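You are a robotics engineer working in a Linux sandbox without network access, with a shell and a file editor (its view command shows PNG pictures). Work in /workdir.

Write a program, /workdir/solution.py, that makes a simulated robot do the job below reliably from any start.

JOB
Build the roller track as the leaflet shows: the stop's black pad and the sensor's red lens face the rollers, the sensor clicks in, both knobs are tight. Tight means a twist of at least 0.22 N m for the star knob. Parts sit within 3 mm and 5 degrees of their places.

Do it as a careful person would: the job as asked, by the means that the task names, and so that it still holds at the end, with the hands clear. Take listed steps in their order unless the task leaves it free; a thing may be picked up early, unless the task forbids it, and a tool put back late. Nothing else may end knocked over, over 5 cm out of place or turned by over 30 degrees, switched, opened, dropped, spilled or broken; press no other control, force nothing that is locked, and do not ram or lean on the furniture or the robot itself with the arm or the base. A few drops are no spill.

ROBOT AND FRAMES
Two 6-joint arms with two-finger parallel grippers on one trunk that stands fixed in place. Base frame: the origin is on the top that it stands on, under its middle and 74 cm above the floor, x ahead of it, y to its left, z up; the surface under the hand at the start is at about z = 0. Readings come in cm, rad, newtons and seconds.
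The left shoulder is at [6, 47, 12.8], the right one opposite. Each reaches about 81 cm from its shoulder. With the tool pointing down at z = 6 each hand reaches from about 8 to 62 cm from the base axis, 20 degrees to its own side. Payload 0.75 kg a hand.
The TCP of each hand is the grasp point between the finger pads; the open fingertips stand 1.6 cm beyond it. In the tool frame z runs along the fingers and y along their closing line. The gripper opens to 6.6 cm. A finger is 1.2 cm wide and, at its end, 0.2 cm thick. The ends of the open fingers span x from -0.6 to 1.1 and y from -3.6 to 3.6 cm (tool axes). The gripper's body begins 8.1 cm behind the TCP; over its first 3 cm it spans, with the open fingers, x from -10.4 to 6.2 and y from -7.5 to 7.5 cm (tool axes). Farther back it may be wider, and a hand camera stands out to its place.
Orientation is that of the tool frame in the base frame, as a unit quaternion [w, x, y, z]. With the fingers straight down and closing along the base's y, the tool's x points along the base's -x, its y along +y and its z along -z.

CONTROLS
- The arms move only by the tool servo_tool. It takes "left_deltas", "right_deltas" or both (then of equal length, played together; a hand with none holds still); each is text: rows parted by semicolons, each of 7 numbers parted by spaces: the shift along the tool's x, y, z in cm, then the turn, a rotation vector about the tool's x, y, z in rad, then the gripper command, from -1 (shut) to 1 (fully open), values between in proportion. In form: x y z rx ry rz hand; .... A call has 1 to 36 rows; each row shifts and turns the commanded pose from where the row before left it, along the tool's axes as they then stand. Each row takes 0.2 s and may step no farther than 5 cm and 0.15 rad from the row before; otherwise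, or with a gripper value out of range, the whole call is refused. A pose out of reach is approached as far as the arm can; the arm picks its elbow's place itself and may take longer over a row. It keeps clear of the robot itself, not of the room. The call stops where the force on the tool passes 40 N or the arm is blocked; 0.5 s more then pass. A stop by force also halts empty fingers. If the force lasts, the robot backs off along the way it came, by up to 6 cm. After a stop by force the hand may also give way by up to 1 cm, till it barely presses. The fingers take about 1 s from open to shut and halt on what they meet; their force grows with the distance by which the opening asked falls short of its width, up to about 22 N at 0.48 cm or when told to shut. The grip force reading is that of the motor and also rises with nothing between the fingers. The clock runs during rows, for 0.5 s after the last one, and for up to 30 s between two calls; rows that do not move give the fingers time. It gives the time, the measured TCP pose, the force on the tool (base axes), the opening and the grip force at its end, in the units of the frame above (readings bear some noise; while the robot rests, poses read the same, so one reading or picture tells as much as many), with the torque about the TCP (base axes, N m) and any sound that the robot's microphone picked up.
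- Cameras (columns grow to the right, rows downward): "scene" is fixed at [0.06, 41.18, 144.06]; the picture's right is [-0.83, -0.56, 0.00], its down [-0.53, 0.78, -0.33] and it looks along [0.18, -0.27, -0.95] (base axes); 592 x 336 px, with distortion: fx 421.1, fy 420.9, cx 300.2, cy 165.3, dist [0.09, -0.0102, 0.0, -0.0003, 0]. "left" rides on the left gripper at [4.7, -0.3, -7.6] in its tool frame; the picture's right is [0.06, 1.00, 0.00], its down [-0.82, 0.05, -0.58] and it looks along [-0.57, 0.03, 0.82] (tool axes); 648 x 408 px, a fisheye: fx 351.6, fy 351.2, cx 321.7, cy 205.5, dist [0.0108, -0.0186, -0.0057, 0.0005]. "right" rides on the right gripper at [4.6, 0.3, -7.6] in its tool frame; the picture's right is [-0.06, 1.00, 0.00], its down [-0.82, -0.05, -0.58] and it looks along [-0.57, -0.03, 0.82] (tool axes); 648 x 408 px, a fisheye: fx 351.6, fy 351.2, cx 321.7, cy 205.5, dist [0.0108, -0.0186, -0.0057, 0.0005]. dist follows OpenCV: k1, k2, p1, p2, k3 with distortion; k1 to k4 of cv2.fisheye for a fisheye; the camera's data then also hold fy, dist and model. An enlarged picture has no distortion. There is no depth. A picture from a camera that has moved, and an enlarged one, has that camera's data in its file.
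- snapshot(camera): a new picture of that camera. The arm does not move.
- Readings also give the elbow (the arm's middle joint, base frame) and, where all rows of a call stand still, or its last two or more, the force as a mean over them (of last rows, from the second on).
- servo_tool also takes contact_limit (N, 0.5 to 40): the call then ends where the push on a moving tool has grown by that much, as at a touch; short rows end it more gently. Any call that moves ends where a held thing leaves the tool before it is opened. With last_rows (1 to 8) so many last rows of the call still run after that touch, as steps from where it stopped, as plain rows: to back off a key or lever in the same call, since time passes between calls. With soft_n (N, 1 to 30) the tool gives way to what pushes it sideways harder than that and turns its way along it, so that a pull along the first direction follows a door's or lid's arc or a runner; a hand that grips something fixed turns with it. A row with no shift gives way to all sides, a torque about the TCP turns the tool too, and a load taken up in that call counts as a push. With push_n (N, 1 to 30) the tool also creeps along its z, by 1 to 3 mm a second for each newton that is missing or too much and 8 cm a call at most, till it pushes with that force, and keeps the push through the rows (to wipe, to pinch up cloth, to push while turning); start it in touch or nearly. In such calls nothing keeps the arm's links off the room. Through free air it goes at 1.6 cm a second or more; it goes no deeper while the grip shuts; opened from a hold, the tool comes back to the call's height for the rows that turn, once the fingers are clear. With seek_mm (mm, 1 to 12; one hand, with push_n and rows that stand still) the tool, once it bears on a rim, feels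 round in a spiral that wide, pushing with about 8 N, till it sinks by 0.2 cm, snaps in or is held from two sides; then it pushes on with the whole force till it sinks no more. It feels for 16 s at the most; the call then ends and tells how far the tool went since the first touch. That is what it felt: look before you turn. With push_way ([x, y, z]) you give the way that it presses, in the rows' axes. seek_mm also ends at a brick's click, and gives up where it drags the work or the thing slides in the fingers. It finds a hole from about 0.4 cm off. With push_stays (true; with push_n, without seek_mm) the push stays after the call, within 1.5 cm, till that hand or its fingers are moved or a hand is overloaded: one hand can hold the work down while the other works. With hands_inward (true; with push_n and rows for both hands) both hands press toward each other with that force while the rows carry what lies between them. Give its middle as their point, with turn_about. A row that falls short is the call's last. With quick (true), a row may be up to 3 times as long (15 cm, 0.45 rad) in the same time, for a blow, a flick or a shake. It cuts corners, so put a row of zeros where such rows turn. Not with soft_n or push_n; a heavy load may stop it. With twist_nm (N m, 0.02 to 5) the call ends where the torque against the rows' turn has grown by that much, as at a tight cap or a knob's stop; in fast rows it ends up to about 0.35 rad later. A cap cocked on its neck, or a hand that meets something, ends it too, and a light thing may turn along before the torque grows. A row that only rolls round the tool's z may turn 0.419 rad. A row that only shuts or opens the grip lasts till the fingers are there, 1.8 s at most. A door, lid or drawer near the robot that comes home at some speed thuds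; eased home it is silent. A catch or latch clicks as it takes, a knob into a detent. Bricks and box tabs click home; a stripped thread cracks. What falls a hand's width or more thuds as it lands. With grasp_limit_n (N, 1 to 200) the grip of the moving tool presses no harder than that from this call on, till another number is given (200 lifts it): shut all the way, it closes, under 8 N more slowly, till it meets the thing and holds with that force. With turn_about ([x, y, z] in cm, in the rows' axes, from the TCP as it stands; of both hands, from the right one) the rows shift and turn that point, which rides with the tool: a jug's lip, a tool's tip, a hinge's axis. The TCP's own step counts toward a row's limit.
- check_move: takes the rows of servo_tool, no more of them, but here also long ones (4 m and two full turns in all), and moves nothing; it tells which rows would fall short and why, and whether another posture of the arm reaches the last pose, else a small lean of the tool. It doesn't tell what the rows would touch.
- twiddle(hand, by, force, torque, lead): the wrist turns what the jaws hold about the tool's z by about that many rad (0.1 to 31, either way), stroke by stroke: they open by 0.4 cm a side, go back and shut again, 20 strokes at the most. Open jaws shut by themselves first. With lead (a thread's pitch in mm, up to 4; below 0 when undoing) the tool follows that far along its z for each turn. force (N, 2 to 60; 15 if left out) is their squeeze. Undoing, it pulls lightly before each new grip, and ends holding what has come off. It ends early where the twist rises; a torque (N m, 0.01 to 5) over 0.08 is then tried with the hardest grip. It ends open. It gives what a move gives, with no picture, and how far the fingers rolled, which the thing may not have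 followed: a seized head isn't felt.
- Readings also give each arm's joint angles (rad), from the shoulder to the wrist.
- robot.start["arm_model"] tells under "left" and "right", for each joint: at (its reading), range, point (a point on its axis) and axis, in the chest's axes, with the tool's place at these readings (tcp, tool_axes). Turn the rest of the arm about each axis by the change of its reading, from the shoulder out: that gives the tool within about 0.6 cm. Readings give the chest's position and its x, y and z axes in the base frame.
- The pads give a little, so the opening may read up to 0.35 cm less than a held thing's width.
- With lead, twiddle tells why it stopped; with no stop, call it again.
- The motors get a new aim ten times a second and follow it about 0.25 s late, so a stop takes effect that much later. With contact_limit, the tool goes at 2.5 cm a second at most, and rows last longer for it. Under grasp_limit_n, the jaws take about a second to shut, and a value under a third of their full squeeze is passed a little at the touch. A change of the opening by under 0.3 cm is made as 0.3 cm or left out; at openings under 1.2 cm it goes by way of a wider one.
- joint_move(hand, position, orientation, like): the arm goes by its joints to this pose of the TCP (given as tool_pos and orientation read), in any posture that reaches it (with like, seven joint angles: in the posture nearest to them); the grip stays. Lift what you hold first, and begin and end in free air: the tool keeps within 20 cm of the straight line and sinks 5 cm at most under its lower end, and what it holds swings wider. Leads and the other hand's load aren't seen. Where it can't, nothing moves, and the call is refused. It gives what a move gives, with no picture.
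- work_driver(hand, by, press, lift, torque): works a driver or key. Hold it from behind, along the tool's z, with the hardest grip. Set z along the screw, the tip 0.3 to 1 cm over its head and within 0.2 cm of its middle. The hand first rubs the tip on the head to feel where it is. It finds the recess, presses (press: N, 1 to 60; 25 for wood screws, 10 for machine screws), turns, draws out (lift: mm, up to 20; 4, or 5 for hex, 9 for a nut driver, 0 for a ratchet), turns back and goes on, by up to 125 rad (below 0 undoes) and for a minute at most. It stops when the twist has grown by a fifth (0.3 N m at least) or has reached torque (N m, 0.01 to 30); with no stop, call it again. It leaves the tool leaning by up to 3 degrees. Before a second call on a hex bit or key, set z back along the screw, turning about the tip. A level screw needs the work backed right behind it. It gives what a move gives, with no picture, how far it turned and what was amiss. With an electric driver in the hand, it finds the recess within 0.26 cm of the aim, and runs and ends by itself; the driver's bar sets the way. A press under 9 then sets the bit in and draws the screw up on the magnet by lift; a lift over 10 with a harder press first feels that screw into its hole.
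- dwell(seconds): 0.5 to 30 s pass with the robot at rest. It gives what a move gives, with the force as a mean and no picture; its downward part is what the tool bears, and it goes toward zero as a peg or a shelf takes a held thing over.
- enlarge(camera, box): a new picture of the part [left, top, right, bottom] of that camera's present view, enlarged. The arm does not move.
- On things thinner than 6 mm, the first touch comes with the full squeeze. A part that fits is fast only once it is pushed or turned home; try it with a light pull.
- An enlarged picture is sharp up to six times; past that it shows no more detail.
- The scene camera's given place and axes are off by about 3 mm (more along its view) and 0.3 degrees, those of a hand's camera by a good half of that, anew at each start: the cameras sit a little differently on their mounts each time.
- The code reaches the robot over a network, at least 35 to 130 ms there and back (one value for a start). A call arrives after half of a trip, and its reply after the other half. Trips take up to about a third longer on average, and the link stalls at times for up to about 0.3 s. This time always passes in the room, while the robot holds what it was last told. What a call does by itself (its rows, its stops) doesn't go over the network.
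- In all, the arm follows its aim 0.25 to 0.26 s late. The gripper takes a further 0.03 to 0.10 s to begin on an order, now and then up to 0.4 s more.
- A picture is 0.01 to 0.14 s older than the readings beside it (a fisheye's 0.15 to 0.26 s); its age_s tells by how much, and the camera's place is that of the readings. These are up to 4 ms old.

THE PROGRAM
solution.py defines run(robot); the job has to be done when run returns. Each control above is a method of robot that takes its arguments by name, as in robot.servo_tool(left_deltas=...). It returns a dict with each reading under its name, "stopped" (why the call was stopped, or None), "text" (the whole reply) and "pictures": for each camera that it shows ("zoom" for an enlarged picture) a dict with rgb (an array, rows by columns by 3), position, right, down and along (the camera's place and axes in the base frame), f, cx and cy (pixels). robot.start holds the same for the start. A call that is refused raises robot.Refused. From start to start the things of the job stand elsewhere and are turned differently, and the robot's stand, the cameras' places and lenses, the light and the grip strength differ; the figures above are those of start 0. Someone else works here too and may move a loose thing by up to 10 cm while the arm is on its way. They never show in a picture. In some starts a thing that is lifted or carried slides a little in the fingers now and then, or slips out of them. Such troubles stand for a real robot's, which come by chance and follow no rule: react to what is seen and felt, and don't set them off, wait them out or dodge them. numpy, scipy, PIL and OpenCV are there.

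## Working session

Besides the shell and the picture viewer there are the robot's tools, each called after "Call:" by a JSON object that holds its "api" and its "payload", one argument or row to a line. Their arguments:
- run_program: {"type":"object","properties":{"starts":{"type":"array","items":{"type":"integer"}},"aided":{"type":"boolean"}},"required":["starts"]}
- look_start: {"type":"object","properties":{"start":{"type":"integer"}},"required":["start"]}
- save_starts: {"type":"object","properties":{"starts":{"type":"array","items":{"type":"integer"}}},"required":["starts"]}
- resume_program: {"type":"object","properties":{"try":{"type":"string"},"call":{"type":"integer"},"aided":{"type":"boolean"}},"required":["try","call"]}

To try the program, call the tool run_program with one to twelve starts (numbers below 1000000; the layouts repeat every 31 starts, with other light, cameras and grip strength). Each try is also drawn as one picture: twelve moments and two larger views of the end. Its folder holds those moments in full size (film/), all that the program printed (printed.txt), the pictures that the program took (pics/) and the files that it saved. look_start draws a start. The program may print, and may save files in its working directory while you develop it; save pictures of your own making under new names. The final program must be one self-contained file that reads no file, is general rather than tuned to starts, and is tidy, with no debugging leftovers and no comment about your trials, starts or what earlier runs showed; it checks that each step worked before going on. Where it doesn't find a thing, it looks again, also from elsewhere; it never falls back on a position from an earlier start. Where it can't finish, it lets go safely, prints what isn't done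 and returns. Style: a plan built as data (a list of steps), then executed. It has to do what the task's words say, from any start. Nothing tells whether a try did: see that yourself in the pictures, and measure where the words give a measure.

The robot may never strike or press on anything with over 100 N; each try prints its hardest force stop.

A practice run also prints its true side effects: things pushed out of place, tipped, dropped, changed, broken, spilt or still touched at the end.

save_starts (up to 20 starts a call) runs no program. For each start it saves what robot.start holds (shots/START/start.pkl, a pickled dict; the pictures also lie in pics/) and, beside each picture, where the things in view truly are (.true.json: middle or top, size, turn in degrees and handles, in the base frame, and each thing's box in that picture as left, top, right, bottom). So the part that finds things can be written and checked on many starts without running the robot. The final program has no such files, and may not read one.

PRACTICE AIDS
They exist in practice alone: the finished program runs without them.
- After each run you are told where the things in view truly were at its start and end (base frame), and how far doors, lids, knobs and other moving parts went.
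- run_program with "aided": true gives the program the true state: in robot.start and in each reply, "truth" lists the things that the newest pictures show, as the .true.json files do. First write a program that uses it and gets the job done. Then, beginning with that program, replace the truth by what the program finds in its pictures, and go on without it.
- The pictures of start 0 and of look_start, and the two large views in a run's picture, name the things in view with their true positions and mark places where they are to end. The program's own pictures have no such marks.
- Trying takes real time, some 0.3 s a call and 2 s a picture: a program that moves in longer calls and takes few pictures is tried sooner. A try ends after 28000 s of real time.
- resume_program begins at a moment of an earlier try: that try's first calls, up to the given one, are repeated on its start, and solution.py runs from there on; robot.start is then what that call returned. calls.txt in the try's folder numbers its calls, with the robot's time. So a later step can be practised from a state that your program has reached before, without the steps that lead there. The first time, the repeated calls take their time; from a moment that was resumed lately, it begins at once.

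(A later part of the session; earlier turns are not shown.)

```bash
cd /workdir && ls && wc -l src/*.py && cat dev/mockall.sh && cat dev/mock.py
```

```text
dev
pics
runs
shots
solution.py
src
start0
   237 src/a_geometry.py
   213 src/b_parts.py
   313 src/c_vision.py
   129 src/d_belief.py
   274 src/e_arm.py
   390 src/f_cell.py
   123 src/g_planner.py
   406 src/h_skills.py
   100 src/z_plan.py
  2185 total
cd /workdir; export OMP_NUM_THREADS=1 OPENBLAS_NUM_THREADS=1
timeout 500 python3 dev/mock.py 0 1 2 3 4 5 6 7 > /tmp/m1 2>&1 & timeout 500 python3 dev/mock.py 8 9 10 11 12 13 14 15 > /tmp/m2 2>&1; wait; cat /tmp/m1 /tmp/m2 | cut -c1-330 | head -${1:-24}
exec(open('/workdir/dev/ld.py').read())
import io,traceback
NAMES={'track frame':FRAME,'roller cradle':CRADLE,'steel roller':STEEL,'brake roller':BRAKE,'end stop':STOP,'guide rail':GUIDE,'star knob':KNOB,'photo sensor':SENSOR,'leaflet':LEAFLET}
class Mock:
    class Refused(Exception): pass
    def __init__(s,st):
        s.start=pickle.load(open(f'/workdir/shots/{st}/start.pkl','rb')); s.t=0; s.cell=None; s.n=0
        s.C={h:forward(d,np.delete(s.start[h+'_joint angles'],2)) for h,d in SIDES.items()}; s.gap={h:6.6 for h in SIDES}
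    def reply(s,text=''):
        r={'t':s.t,'stopped':None,'text':text}; s.n+=1
        for h,d in SIDES.items():
            q=joints(d,s.C[h]); r[h+'_joint angles']=np.insert(q,2,0); r[h+'_tool_pos']=forward(d,q)[:3,3]; r[h+'_finger_gap']=s.gap[h]; r[h+'_wrist_force']=[0,0,0]; r[h+'_ft_torque']=[0,0,1]
        return r
    def dwell(s,seconds): s.t+=seconds; return s.reply()
    def joint_move(s,hand,position,orientation,like): s.C[hand]=pose(position,q2R(orientation)); return s.reply()
    def twiddle(s,hand,**k): s.gap[hand]=4.1; return s.reply(TW)
    def servo_tool(s,**k):
        for h,d in SIDES.items():
            if h+'_deltas' not in k: continue
            rows=np.array([[float(v) for v in r.split()] for r in k[h+'_deltas'].split(';')]); assert len(rows)<=36
            stop='twist_nm' in k and len(rows)>8 and max(t.turned for t in s.cell.things if not t.fitted)>28
            if stop: rows=rows[:-6]
            for r in rows:
                assert np.linalg.norm(r[:3])<5 and (np.linalg.norm(r[3:6])<.15 or np.abs(r[:5]).max()<1e-4 and abs(r[5])<.419),r
                s.C[h]=s.C[h]@nudge(r[:6]); s.t+=.2
                if np.linalg.norm(wrist(d,s.C[h]))>60.55: return s.reply('out of reach')
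            g=(r[6]+1)*3.3
            if g>0: s.gap[h]=g
            elif s.gap[h]>0:
                a=[a for a in s.cell.arms if a.name==h][0]
                if not a.held:
                    t=min(s.cell.standing(),key=lambda t:np.linalg.norm(t.centre-a.pose[:3,3])*(1 if t.kind.grasps else 99)-(3 if t.kind is GUIDE and not t.fitted else 0)); s.gap[h]=t.kind.grasps[0].width-.1 if np.linalg.norm(t.centre-a.pose[:3,3])<6 and not (t.kind is SENSOR and t.base is s.cell.frame) and (t.kind is KNOB or a.pose[2,3]<7.7) else 0
        s.t+=.5; r=s.reply('heard: snap' if len(rows)==3 else '')
        if stop: r['stopped']='twist'
        return r
TW='the twist rose'
def setup(st,rng=None):
    TR=json.load(open(f'/workdir/shots/{st}/pics/000_scene.true.json'))['things']; R=Mock(st)
    def survey(c):
        R.cell=c
        for a in c.arms: a.sag*=0; a.friction*=0; a.take_aim()
        for a in c.arms: c.park(a)
        for t in TR:
            K=NAMES[t['name']]; T=tpose(t); x=[x for x in c.things if x.kind is K and not x.found][0]
            if K in(STEEL,BRAKE): T=raised(T,2.2)
            if K is SENSOR: T=T@K.rests[0]
            if K is LEAFLET: T=T@flat(0,0,np.pi/2)
            if rng is not None and K is not LEAFLET: T=shifted(T,np.r_[rng.normal(0,.1,2),0])
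            x.put(T,np.zeros(6))
        for x in c.things:
            if x.kind is LEAFLET and not x.found: x.put(flat(69,0,0),np.zeros(6))
            if x.kind is BENCH: x.put(flat(80,c.frame.centre[1]-63,0),np.zeros(6))
    Cell.survey=survey; Cell.picture=lambda *a,**k:None; Cell.measure=lambda s,v,t,*a,**k:(list(t),[]); Cell.sort_out=lambda *a,**k:None; Cell.roller_sort=lambda *a:None; globals()['is_fast']=lambda a:True; globals()['print']=lambda *a,**k:None if len(a)==1 else __builtins__.print(*a,**k)
    return R
if __name__=='__main__':
  for st in map(int,sys.argv[1:]):
    DEV.f=io.StringIO(); DEV.calls=0; DEV.opt={'steps':range(12),'mock':1}; DEV.save=lambda:None; t0=time.time(); R=setup(st)
    try: run(R)
    except Exception: print(st); traceback.print_exc(limit=-3)
    L=DEV.f.getvalue(); open(f'/tmp/mock{st}.log','w').write(L)
    P=[l.split(' ',2)[2] for l in L.split('\n') if ' plan ' in l]
    import re
    out=[]; 
    for blk in L.split('==== STEP')[1:]:
        p=[l for l in blk.split('\n') if ' plan ' in l][:1]
        e=re.findall(r"\('(\w)\w+', \d+, '(\w+)'",p[0]) if p else []
        out.append('/'.join(a[0].upper()+a[1]+'+'+b[1] for a,b in zip(e[::2],e[1::2]))+('!' if 'SETBACK' in blk else ''))
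    print(st,'%.0fs %d calls cpu %.0f'%(R.t,R.n,time.time()-t0),' '.join(out),set(re.findall('SETBACK (.*)',L)))
```

```bash
cd /workdir && cat src/a_geometry.py src/b_parts.py
```

```text
import collections
import contextlib
import functools
import itertools

import cv2
import numpy as np
from scipy.linalg import block_diag
from scipy.spatial import ConvexHull
from scipy.spatial.transform import Rotation

# --------------------------------------------------------------------------------------
# Poses: 4 x 4 matrices, lengths in cm, angles in rad
# --------------------------------------------------------------------------------------

DEG = np.pi / 180
UP = np.array([0.0, 0.0, 1.0])


def pose(position=(0, 0, 0), rotation=None):
    T = np.eye(4)
    T[:3, 3] = position
    if rotation is not None:
        T[:3, :3] = rotation
    return T


def turn(vector):
    return Rotation.from_rotvec(np.array(vector, float)).as_matrix()


def turn_vector(R):
    return Rotation.from_matrix(R[:3, :3]).as_rotvec()


def rot_x(a):
    c, s = np.cos(a), np.sin(a)
    return np.array([[1, 0, 0], [0, c, -s], [0, s, c]])


def rot_y(a):
    c, s = np.cos(a), np.sin(a)
    return np.array([[c, 0, s], [0, 1, 0], [-s, 0, c]])


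def rot_z(a):
    c, s = np.cos(a), np.sin(a)
    return np.array([[c, -s, 0], [s, c, 0], [0, 0, 1]])


def flat(x, y, yaw, z=0.0):
    return pose((x, y, z), rot_z(yaw))


def heading(T):
    return np.arctan2(T[1, 0], T[0, 0])


def inverse(T):
    return pose(-T[:3, :3].T @ T[:3, 3], T[:3, :3].T)


def apply(T, points):
    """The points as moved by a pose, or by each of many."""
    if T.ndim == 3:
        return points @ T[:, :3, :3].transpose(0, 2, 1) + T[:, None, :3, 3]
    return np.asarray(points, float) @ T[:3, :3].T + T[:3, 3]


def nudge(six):
    return pose(six[:3], turn(six[3:]))


def difference(A, B):
    """The shift and turn, in A's axes, that lead from A to B."""
    D = inverse(A) @ B
    return np.r_[D[:3, 3], turn_vector(D)]


def adjoint(T):
    """Carries a small shift and turn from T's axes into those in which T is given."""
    R = T[:3, :3]
    return np.block([[R, np.cross(T[:3, 3], R.T).T], [np.zeros((3, 3)), R]])


def shifted(T, by):
    T = np.array(T)
    T[..., :3, 3] += by
    return T


def raised(T, by):
    return shifted(T, UP * by)


def between(A, B, share):
    return A @ nudge(difference(A, B) * share)


def unit(v):
    return v / (np.linalg.norm(v, axis=-1, keepdims=True) + 1e-12)


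def wrap(angle, period=2 * np.pi):
    return (angle + period / 2) % period - period / 2


# --------------------------------------------------------------------------------------
# Shapes: unions of convex solids, with points sampled along their edges
# --------------------------------------------------------------------------------------

def box(xs, ys, zs):
    return np.array(list(itertools.product(xs, ys, zs)), float)


def prism(profile, ys):
    """An x-z profile drawn out along y."""
    return np.array([(x, y, z) for x, z in profile for y in ys], float)


def lathe(profile, axis=2, at=(0, 0, 0), sides=24):
    """A profile of (place on the axis, radius) turned about a coordinate axis."""
    a = (np.arange(sides) + 0.5) * 2 * np.pi / sides
    rings = [np.c_[r * np.cos(a), r * np.sin(a), np.full(sides, h)] for h, r in profile]
    return np.roll(np.vstack(rings), axis - 2, axis=1) + at


class Solid:
    """A convex solid. Its looks name the colour feature in which it stands out."""

    def __init__(self, points, looks=None, hole=False):
        self.points, self.looks, self.hole = points, looks, hole
        self.hull = ConvexHull(points)
        self.planes = np.unique(self.hull.equations.round(6), axis=0)
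        self.centre, self.half = (points.max(0) + points.min(0)) / 2, np.ptp(points, axis=0) / 2
        self.radius = np.linalg.norm(points - self.centre, axis=1).max()

    def depth(self, points):
        """How far the points lie inside; below zero outside."""
        return -(points @ self.planes[:, :3].T + self.planes[:, 3]).max(axis=1)

    def edges(self):
        hull = self.hull
        for i, (corners, others) in enumerate(zip(hull.simplices, hull.neighbors)):
            for k, j in enumerate(others):
                a, b = hull.equations[i, :3], hull.equations[j, :3]
                if j > i and a @ b < 0.9999:
                    yield self.points[np.delete(corners, k)], a, b

    def blocks(self, points, eye):
        """Which lines of sight from the points to the eye pass through the solid."""
        start = points @ self.planes[:, :3].T + self.planes[:, 3] + 0.015
        slope = (self.planes[:, :3] @ eye + self.planes[:, 3] + 0.015) - start
        cut = -start / np.where(np.abs(slope) < 1e-9, 1e-9, slope)
        enter = np.where(slope < -1e-9, cut, 0).max(axis=1)
        leave = np.where(slope < -1e-9, 1, cut).min(axis=1)
        return np.maximum(enter, 0) < np.minimum(leave, 1)


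class Shape:
    def __init__(self, solids, spacing=0.3, real=None):
        """`real` tells which points lie on true edges, where the shape is a part of something larger."""
        self.solids = [s for s in solids if not s.hole]
        self.corners = np.vstack([s.points for s in self.solids])
        self.centre, self.half = (self.corners.max(0) + self.corners.min(0)) / 2, np.ptp(self.corners, axis=0) / 2
        self.radius = np.linalg.norm(self.corners - self.centre, axis=1).max()
        self.centres, self.radii = np.array([s.centre for s in self.solids]), np.array([s.radius for s in self.solids])
        rows, looks = [], []
        for solid in solids:
            for (p, q), a, b in solid.edges() if solid.looks else ():
                length = np.linalg.norm(q - p)
                if solid.hole and max(a[2], b[2]) < 0.99:
                    continue
                count = max(1, int(length / spacing + 0.37))
                for share in (np.arange(count) + 0.5) / count:
                    rows.append(np.r_[p + share * (q - p), (q - p) / length, a, b,
                                      length / count, solid.hole])
                    looks.append(solid.looks)
        rows, looks = np.array(rows).reshape(-1, 14), np.array(looks)
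        P, A, B, hole = rows[:, :3], rows[:, 6:9], rows[:, 9:12], rows[:, 13] > 0
        keep = real(P) if real else np.ones(len(rows), bool)
        sharp = (A * B).sum(1) < 0.9
        for solid in self.solids:
            for out, inside in ((A, B), (B, A)):
                keep &= hole | ~sharp | (solid.depth(P + 0.02 * (out - inside)) < 0)
            keep &= hole | (solid.depth(P + 0.02 * (A + B)) < 0)
        self.at, self.along, self.a, self.b = P[keep], rows[keep, 3:6], A[keep], B[keep]
        self.length, self.hole, self.sharp, self.looks = rows[keep, 12], hole[keep], sharp[keep], looks[keep]

    def distance(self, points, far):
        """About how far the points lie from the shape, up to `far`."""
        result = np.full(len(points), float(far))
        near = np.flatnonzero((np.abs(points - self.centre) < self.half + far).all(axis=1))
        for solid in self.solids if len(near) else ():
            from_box = np.linalg.norm(np.maximum(np.abs(points[near] - solid.centre) - solid.half, 0), axis=1)
            close = from_box < np.maximum(result[near], 1e-6)
            index, from_box = near[close], np.where(from_box[close] > 0, from_box[close], -far)
            result[index] = np.minimum(result[index], np.maximum(from_box, -solid.depth(points[index])))
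        return result

    def blocks(self, points, eye, looks=None):
        """Which points the shape, or its solids with these looks, hides from the eye."""
        covered = np.zeros(len(points), bool)
        offsets = self.centres - eye
        along = offsets @ unit(points - eye).T
        near = (offsets ** 2).sum(1)[:, None] - along ** 2 < self.radii[:, None] ** 2
        near &= along - self.radii[:, None] < np.linalg.norm(points - eye, axis=1)
        for k in np.flatnonzero(near.any(axis=1)):
            if looks in (None, self.solids[k].looks):
                index = np.flatnonzero(near[k] & ~covered)
                covered[index] = self.solids[k].blocks(points[index], eye)
        return covered


def spread_out(points, count):
    """So many of the points, as far from each other as may be."""
    chosen, apart = [], np.linalg.norm(points - points.mean(0), axis=1)
    for _ in range(count):
        chosen.append(points[apart.argmax()])
        apart = np.minimum(apart, np.linalg.norm(points - chosen[-1], axis=1))
    return np.array(chosen)


def hidden(points, eye, bodies):
    """Which points are hidden from the eye by the bodies: shapes with their poses."""
    covered = np.zeros(len(points), bool)
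    for shape, place in bodies:
        back, index = inverse(place), np.flatnonzero(~covered)
        covered[index] = shape.blocks(apply(back, points[index]), apply(back, eye))
    return covered


def distance(points, bodies, far=7.0):
    """How far the points lie from the nearest of the bodies."""
    rows = points.reshape(-1, 3)
    return np.min([shape.distance(apply(inverse(T), rows), far) for shape, T in bodies], axis=0).reshape(points.shape[:-1])

# --------------------------------------------------------------------------------------
# The parts of the kit, the bench and the gripper
# --------------------------------------------------------------------------------------

HALF_TURN = flat(0, 0, np.pi)
TIP = 1.58          # from the TCP to the fingertips
PAD_X = 0.3         # the middle of the pads, along the tool's x
WIDE = 6.6          # the opening of the open gripper
SIDE_Y, SIDE_TOP = 11.39, 4.1
SLOTS = 4.6 * (np.arange(6) - 2.5)
CRADLE_BEDS = [pose((x, 0, 2.2)) for x in (-5.6, 0, 5.6)]


class Kind:
    """What is known of a sort of thing.

    `tint` is its first solid's colour against the bench's, as logarithms: red over green, blue
    over green, and green. `rests` are the ways it can lie on the bench, the usual one first, and
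    `yaws` the headings, in degrees, at which it is looked for. `stands` are the ways it may be set
    down. `twins` are turns that leave it the same, `mix_ups` turns after which it only looks much
    the same. `passes` are grasps in which it is handed to the other hand once it has fallen over.
    """

    def __init__(self, name, solids, tint=None, rests=(pose(),), yaws=range(0, 180, 3), stands=(), twins=(pose(),),
                 mix_ups=(), grasps=(), passes=(), **sampling):
        self.name, self.shape, self.tint = name, Shape(solids, **sampling), tint
        self.rests, self.yaws, self.stands = rests, yaws, stands or all_ways(rests[:1], 15)
        self.twins, self.mix_ups, self.grasps, self.passes = twins, list(mix_ups), list(grasps), passes
        self.skin = spread_out(self.shape.at, int(30 + 6 * min(self.shape.radius, 15)))
        self.axis = self.shape.centre + np.outer((-1, 1), self.shape.half * ((0, 0, 1) if name == "star knob" else (0, 1, 0)))
        half = solids[0].half * np.where(solids[0].half > 0.7 * solids[0].half.max(), 0.7, 0.4)
        self.core = solids[0].centre + np.vstack([box(*[(-h, h) for h in half * share]) for share in (0.2, 0.6, 1)])


class Grasp:
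    """A pose of the tool in a thing's axes, with the width between the fingers."""

    def __init__(self, place, width, cost):
        self.pose, self.width, self.cost = place, width, cost


def all_ways(rests, degrees):
    """The resting poses, turned to all headings in such steps."""
    return [flat(0, 0, yaw * DEG) @ rest for rest in rests for yaw in range(0, 360, degrees)]


def resting(solids, rotation):
    """The pose in which the solids, turned so, touch the bench with their middle over the origin."""
    points = np.vstack([solid.points for solid in solids]) @ rotation.T
    return pose(np.r_[-(points.max(0) + points.min(0))[:2] / 2, -points[:, 2].min()], rotation)


def grasps(point, closing, approach, pitches, width, beyond, cost=0.0, pad=PAD_X):
    """Grasps over a point, both ways round, with the fingertips `beyond` it."""
    for pitch, sign in itertools.product(pitches, (1, -1)):
        y, z = sign * np.array(closing, float), turn(np.multiply(closing, pitch * DEG)) @ approach
        R = np.c_[np.cross(y, z), y, z]
        yield Grasp(pose(point - R @ (pad, 0, TIP - beyond), R), width, cost)


def comb(ends, ys, foot, top, slots, looks):
    """A wall with chamfered slots, each given by its middle, half width and floor."""
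    solids, start, lead = [], ends[0], 0
    for middle, half, floor in slots + [(ends[1], 0, None)]:
        end, trail = middle - half, 0.17 if floor else 0
        solids.append(Solid(prism([(start, foot), (end, foot), (end, top - trail), (end - trail, top),
                                   (start + lead, top), (start, top - lead)], ys), looks))
        if floor:
            solids.append(Solid(box((end, middle + half), ys, (foot, floor)), looks))
        start, lead = middle + half, trail
    return solids


def frame_kind():
    """Its origin lies between the studs; x runs to the stop's slot, y to the socket's side."""
    solids = [Solid(box((s * 9.55, s * 13.46), (-10.39, 10.39), (0.3, 1.24)), "top") for s in (1, -1)]
    solids.append(Solid(box((12.16, 15.24), (12.95, 15.24), (0.12, 3.38)), "dark"))
    slots = [(x, 0.46, 3.0) for x in SLOTS] + [(16.3, 0.77, 2.6)]
    for y in (SIDE_Y, -SIDE_Y):
        solids += comb((-13.98, 18.48), (y - 1, y + 1), 0.1, SIDE_TOP, slots, "top")
        solids.append(Solid(lathe([(SIDE_TOP, 0.39), (6.12, 0.39), (6.42, 0.31)], 2, (0, y, 0), 16), "any"))
        for x in (-9.2, 9.2):
            solids.append(Solid(lathe([(SIDE_TOP, 0.3), (5.03, 0.3), (5.31, 0.18)], 2, (x, y, 0), 16), "any"))
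    return Kind("frame", solids, (0.25, 0, 0.5), mix_ups=[HALF_TURN])


def cradle_kind():
    solids = [Solid(box((-8.2, 8.2), (-12.2, 12.2), (0, 0.5)), "wood")]
    for y in (11.4, -11.4):
        solids += comb((-8.2, 8.2), (y - 0.8, y + 0.8), 0.5, 2.6, [(x, 0.55, 1.8) for x in (-5.6, 0, 5.6)], "wood")
    return Kind("cradle", solids, (0.44, -0.29, -0.2), twins=[pose(), HALF_TURN])


def roller_kind(name, tint):
    solids = [Solid(lathe([(-10.32, 0.95), (-10.05, 1.15), (10.05, 1.15), (10.32, 0.95)], 1, sides=32), "any"),
              Solid(lathe([(-11.8, 0.4), (11.8, 0.4)], 1, sides=16), "any")]
    spins = np.arange(-60, 61, 10) * DEG
    holds = [g for a in spins[3:-3] for g in grasps((0, 0, 0), rot_y(a)[:, 0], -rot_y(a)[:, 2], range(-30, 31, 10), 2.3, 0.8)]
    twins = [T @ pose(rotation=rot_y(a)) for T in (pose(), HALF_TURN) for a in spins]
    return Kind(name, solids, tint, [pose((0, 0, 1.15))], twins=twins, grasps=holds)


def stop_kind():
    """Its pad is on the side of -x."""
    solids = [Solid(box((-0.69, 0.69), (-12.4, 12.4), (1.15, 5)), "red"),
              Solid(box((-0.69, 0.69), (-10.32, 10.32), (0, 1.15)), "red"),
              Solid(box((-1, -0.69), (-9, 9), (3.2, 4.7)), "dark")]
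    holds = grasps((-0.15, 0, 4.0), (1, 0, 0), -UP, range(-40, 41, 10), 1.7, 0.7)
    passes = [g for y in (4, -4) for x in (1, -1) for g in grasps((0, y, 2.5), UP, (x, 0, 0), (-20, 0, 20), 5.0, 0.35)]
    rests = [pose()] + all_ways([resting(solids, rot_y(np.pi / 2))], 180)
    return Kind("end stop", solids, (1.05, -0.06, -0.6), rests, mix_ups=[HALF_TURN], grasps=holds, passes=passes)


def sensor_kind():
    """Its lens looks along -y, its cable stub along +y."""
    solids = [Solid(box((-1.09, 1.09), (-0.68, 0.68), (0, 4.2)), "blue"),
              Solid(lathe([(0.68, 0.4), (1.32, 0.4)], 1, (0, 0, 3.27), 16), "any"),
              Solid(box((-0.8, 0.8), (-0.71, -0.68), (2.1, 3.6)), "red")]
    rests = [resting(solids, R) for R in (rot_x(np.pi / 2), np.eye(3), rot_x(-80 * DEG), rot_x(np.pi),
                                          rot_y(np.pi / 2), rot_y(-np.pi / 2))]
    holds = list(grasps((0, 0, 3.3), (1, 0, 0), -UP, (-20, -10, 0, 10, 20), 2.2, 0.5))
    holds += grasps((0, 0.15, 3.0), (1, 0, 0), -UP, (-42, -48), 2.2, 0.3)
    holds += grasps((0, 0.1, 2.2), (1, 0, 0), -UP, (-70, -90, -110), 2.2, 0.45)
    holds += grasps((0, 0.15, 1.2), (1, 0, 0), -UP, (-132, -138), 2.2, 0.3, 2)
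    holds += grasps((0, -0.1, 3.0), (1, 0, 0), -UP, (30, 42), 2.2, 0.4, 2)
    holds += [g for x in (1, -1) for g in grasps((0.3 * x, 0, 1.2), (0, x, 0), -UP, (42, 48), 1.4, 0.4, 2)]
    half_turns = [pose((0, 0, 2.1), turn(np.pi * axis)) @ pose((0, 0, -2.1)) for axis in np.eye(3)]
    return Kind("sensor", solids, (-0.22, 0.52, -0.25), rests, range(0, 180, 15), all_ways(rests[:2], 20),
                mix_ups=half_turns, grasps=holds, spacing=0.12)


def guide_kind():
    solids = [Solid(box((-12.8, 12.8), (-1, 1), (0, 1.57)), "yellow")]
    for x, r in ((-9.2, 0.365), (0, 0.465), (9.2, 0.365)):
        solids.append(Solid(lathe([(0, r), (1.57, r)], 2, (x, 0, 0), 16), "top", hole=True))
    holds = [g for x in (0, -4.6, 4.6) for g in grasps((x, 0, 0.9), (0, 1, 0), -UP, range(-40, 41, 10), 2.0, 0.55, abs(x) / 2)]
    passes = [g for x in (4, -4) for y in (1, -1) for g in grasps((x, 0, 0.8), UP, (0, y, 0), (-20, 0, 20), 1.6, 0.3)]
    return Kind("guide rail", solids, (0.36, -0.95, 0.4), [pose(), resting(solids, rot_x(np.pi / 2))],
                twins=[pose(), HALF_TURN], grasps=holds, passes=passes)


def knob_kind():
    """It is held between its lobes, or by their tips when it has to be turned over."""
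    solids = [Solid(lathe([(1.1, 1.55), (2.5, 1.55)]), "black"), Solid(lathe([(0, 1.0), (1.1, 1.0)]), "black")]
    sixths = [rot_z(k * np.pi / 3) for k in range(6)]
    solids += [Solid(lathe([(1.1, 0.64), (2.5, 0.64)], 2, 1.15 * R[:, 0], 16), "black") for R in sixths]
    holds = [g for R in sixths[:3] for g in grasps((0, 0, 1.8), R[:, 1], -UP, (0,), 3.25, 0.7, pad=0)]
    holds += [g for R in sixths[:3] for g in grasps((0, 0, 1.8), R[:, 1], -UP, (-45, -30, -15, 15, 30, 45), 3.25, 0.6)]
    holds += [g for R in sixths for g in grasps((0, 0, 1.6), R[:, 0], -UP, (42, 48, 132, 138), 3.55, 0.35, 2)]
    rests = [pose(), resting(solids, rot_x(np.pi))] + all_ways([resting(solids, rot_x(a * DEG)) for a in (90, 60)], 60)
    stands = [pose()] + all_ways([resting(solids, rot_x(np.pi / 2) @ R) for R in sixths], 30)
    return Kind("star knob", solids, (0.25, 0, -0.65), rests, range(0, 60, 20), stands, all_ways([pose()], 30),
                [flat(0, 0, 20 * DEG), flat(0, 0, -20 * DEG)], holds, spacing=0.15)


def leaflet_kind():
    """The sheet on its stand, which leans back along +x."""
    solids = [Solid(prism([(-9.6, 0.3), (-9.4, 0.2), (5.55, 26.4), (5.35, 26.5)], (-21, 21)), "paper")]
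    for k in range(1, 9):
        solids.append(Solid(prism([(-9.2 + 1.66 * k, 0), (-9.2 + 1.66 * k, 2.9 * k), (9.6, 0)], (-19, 19))))
    return Kind("leaflet", solids, yaws=range(-16, 17, 2), spacing=1.0)


def bench_kind():
    """The corner between the pegboard ahead and the wall on the right."""
    solids = [Solid(box((-60, 0), (0, 45), (-0.01, 0)), "bench"),
              Solid(box((0.4, 3), (0, 140), (0, 60))), Solid(box((-130, 3), (-7, -4), (0, 100)))]
    return Kind("bench", solids, yaws=range(-8, 9), spacing=1.5, real=lambda points: np.abs(points[:, :2]).min(axis=1) < 0.01)


FRAME, CRADLE, LEAFLET, BENCH = frame_kind(), cradle_kind(), leaflet_kind(), bench_kind()
STEEL, BRAKE = roller_kind("steel roller", (0.25, 0, 0.3)), roller_kind("brake roller", (0.26, 0, -0.75))
ROLLERS = (STEEL, BRAKE)
STOP, SENSOR, GUIDE, KNOB = stop_kind(), sensor_kind(), guide_kind(), knob_kind()


def finger_shape(sign):
    """A finger, its pad in the plane y = 0, on the side of y that `sign` gives."""
    blade = [(0.91, 0, TIP), (0.91, 0.17, TIP), (-0.07, 0, 1.54), (-0.07, 0.16, 1.54),
             (-3.2, 0.86, -7), (2.59, 3.94, -7), (2.59, 0.96, -7), (-3.2, 2.5, -7)]
    root = np.vstack([lathe([(0.35, 1.15), (5.5, 1.15)], 1, (1.6, 0, -5.1), 12), box((-2.5, 2.5), (0.55, 5.5), (-6, -8))])
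    return Shape([Solid(np.multiply(blade, (1, sign, 1)), "dark"), Solid(root * (1, sign, 1))])


FINGERS = {sign: finger_shape(sign) for sign in (-1, 1)}
HAND = Shape([Solid(box((-4, 6.2), (-7.5, 7.5), (-13, -8.1))), Solid(box((-10.4, -4), (-3.2, 3.2), (-14, -8.1))),
              Solid(box((-5, 5), (-4.5, 4.5), (-24, -13)))])
LINK = Shape([Solid(box((-4.5, 4.5), (-4.5, 4.5), (-3, 35)))])
TRUNK = Shape([Solid(lathe([(0, 5.5), (5, 5.5)], sides=12)), Solid(lathe([(0, 4.8), (8, 4.8), (13, 3)], sides=12)),
               Solid(np.vstack([lathe([(z, 2.3)], 2, (x, 0, 0), 12) for x, z in ((0, 11), (-17, 62))])),
               Solid(box((-19, -6), (-6, 6), (62, 77)))]
              + [Solid(lathe([(0, r), (h, r)], 2, (6, y, 0), 16)) for y in (47, -47) for r, h in ((11, 3), (9.7, 18))])
TOP = Shape([Solid(box((-100, 200), (-200, 200), (-10, 0)))])
BENCH_FRONT = Shape([Solid(box((-20, 5), (-200, 200), (0, 5)))])       # nothing is set down there
MOUNTS = {"left": pose((4.69, -0.29, -7.69), turn(np.array([-28.06, -26.41, 83.63]) * DEG)),
          "right": pose((4.61, 0.29, -7.54), turn(np.array([-26.88, -28.48, 90.22]) * DEG))}


def fingers(gap):
    return [(shape, pose((0, sign * gap / 2, 0))) for sign, shape in FINGERS.items()]


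def hand_balls(gap):
    """Balls that cover the hand: their middles in the tool's axes, and their radii."""
    blade = FINGERS[1].solids[0].points
    tips, roots = blade[[0, 1, 2, 3]], blade[[6, 5, 4, 7]]
    finger = np.vstack([tips + share * (roots - tips) for share in (0, 0.05, 0.1, 0.16, 0.23, 0.3, 0.4, 0.5, 0.65, 0.8)])
    finger = np.vstack([finger, (finger[1::4] + finger[3::4]) / 2, box((0.5, 2.7), (1, 3, 5), (-4.2,))]) + (0, gap / 2, 0)
    body = np.vstack([box(np.linspace(-3, 5.2, 5), np.linspace(-6.5, 6.5, 7), (-9,)), box((-5, -7, -9.4), (-2.2, 0, 2.2), (-9,)),
                      box((-9.4,), (-2.2, 2.2), (-13,)), box((-3, 5.2), (-6.5, 6.5), (-12,)), box((5, 7.5), (-1.5, 1.5), (-8,))])
    balls = [(finger, 0), (finger * (1, -1, 1), 0), (body, 1.1), (box((0,), (0,), (-16, -20, -24)), 5.5)]
    return np.vstack([p for p, _ in balls]), np.concatenate([np.full(len(p), r) for p, r in balls])
```

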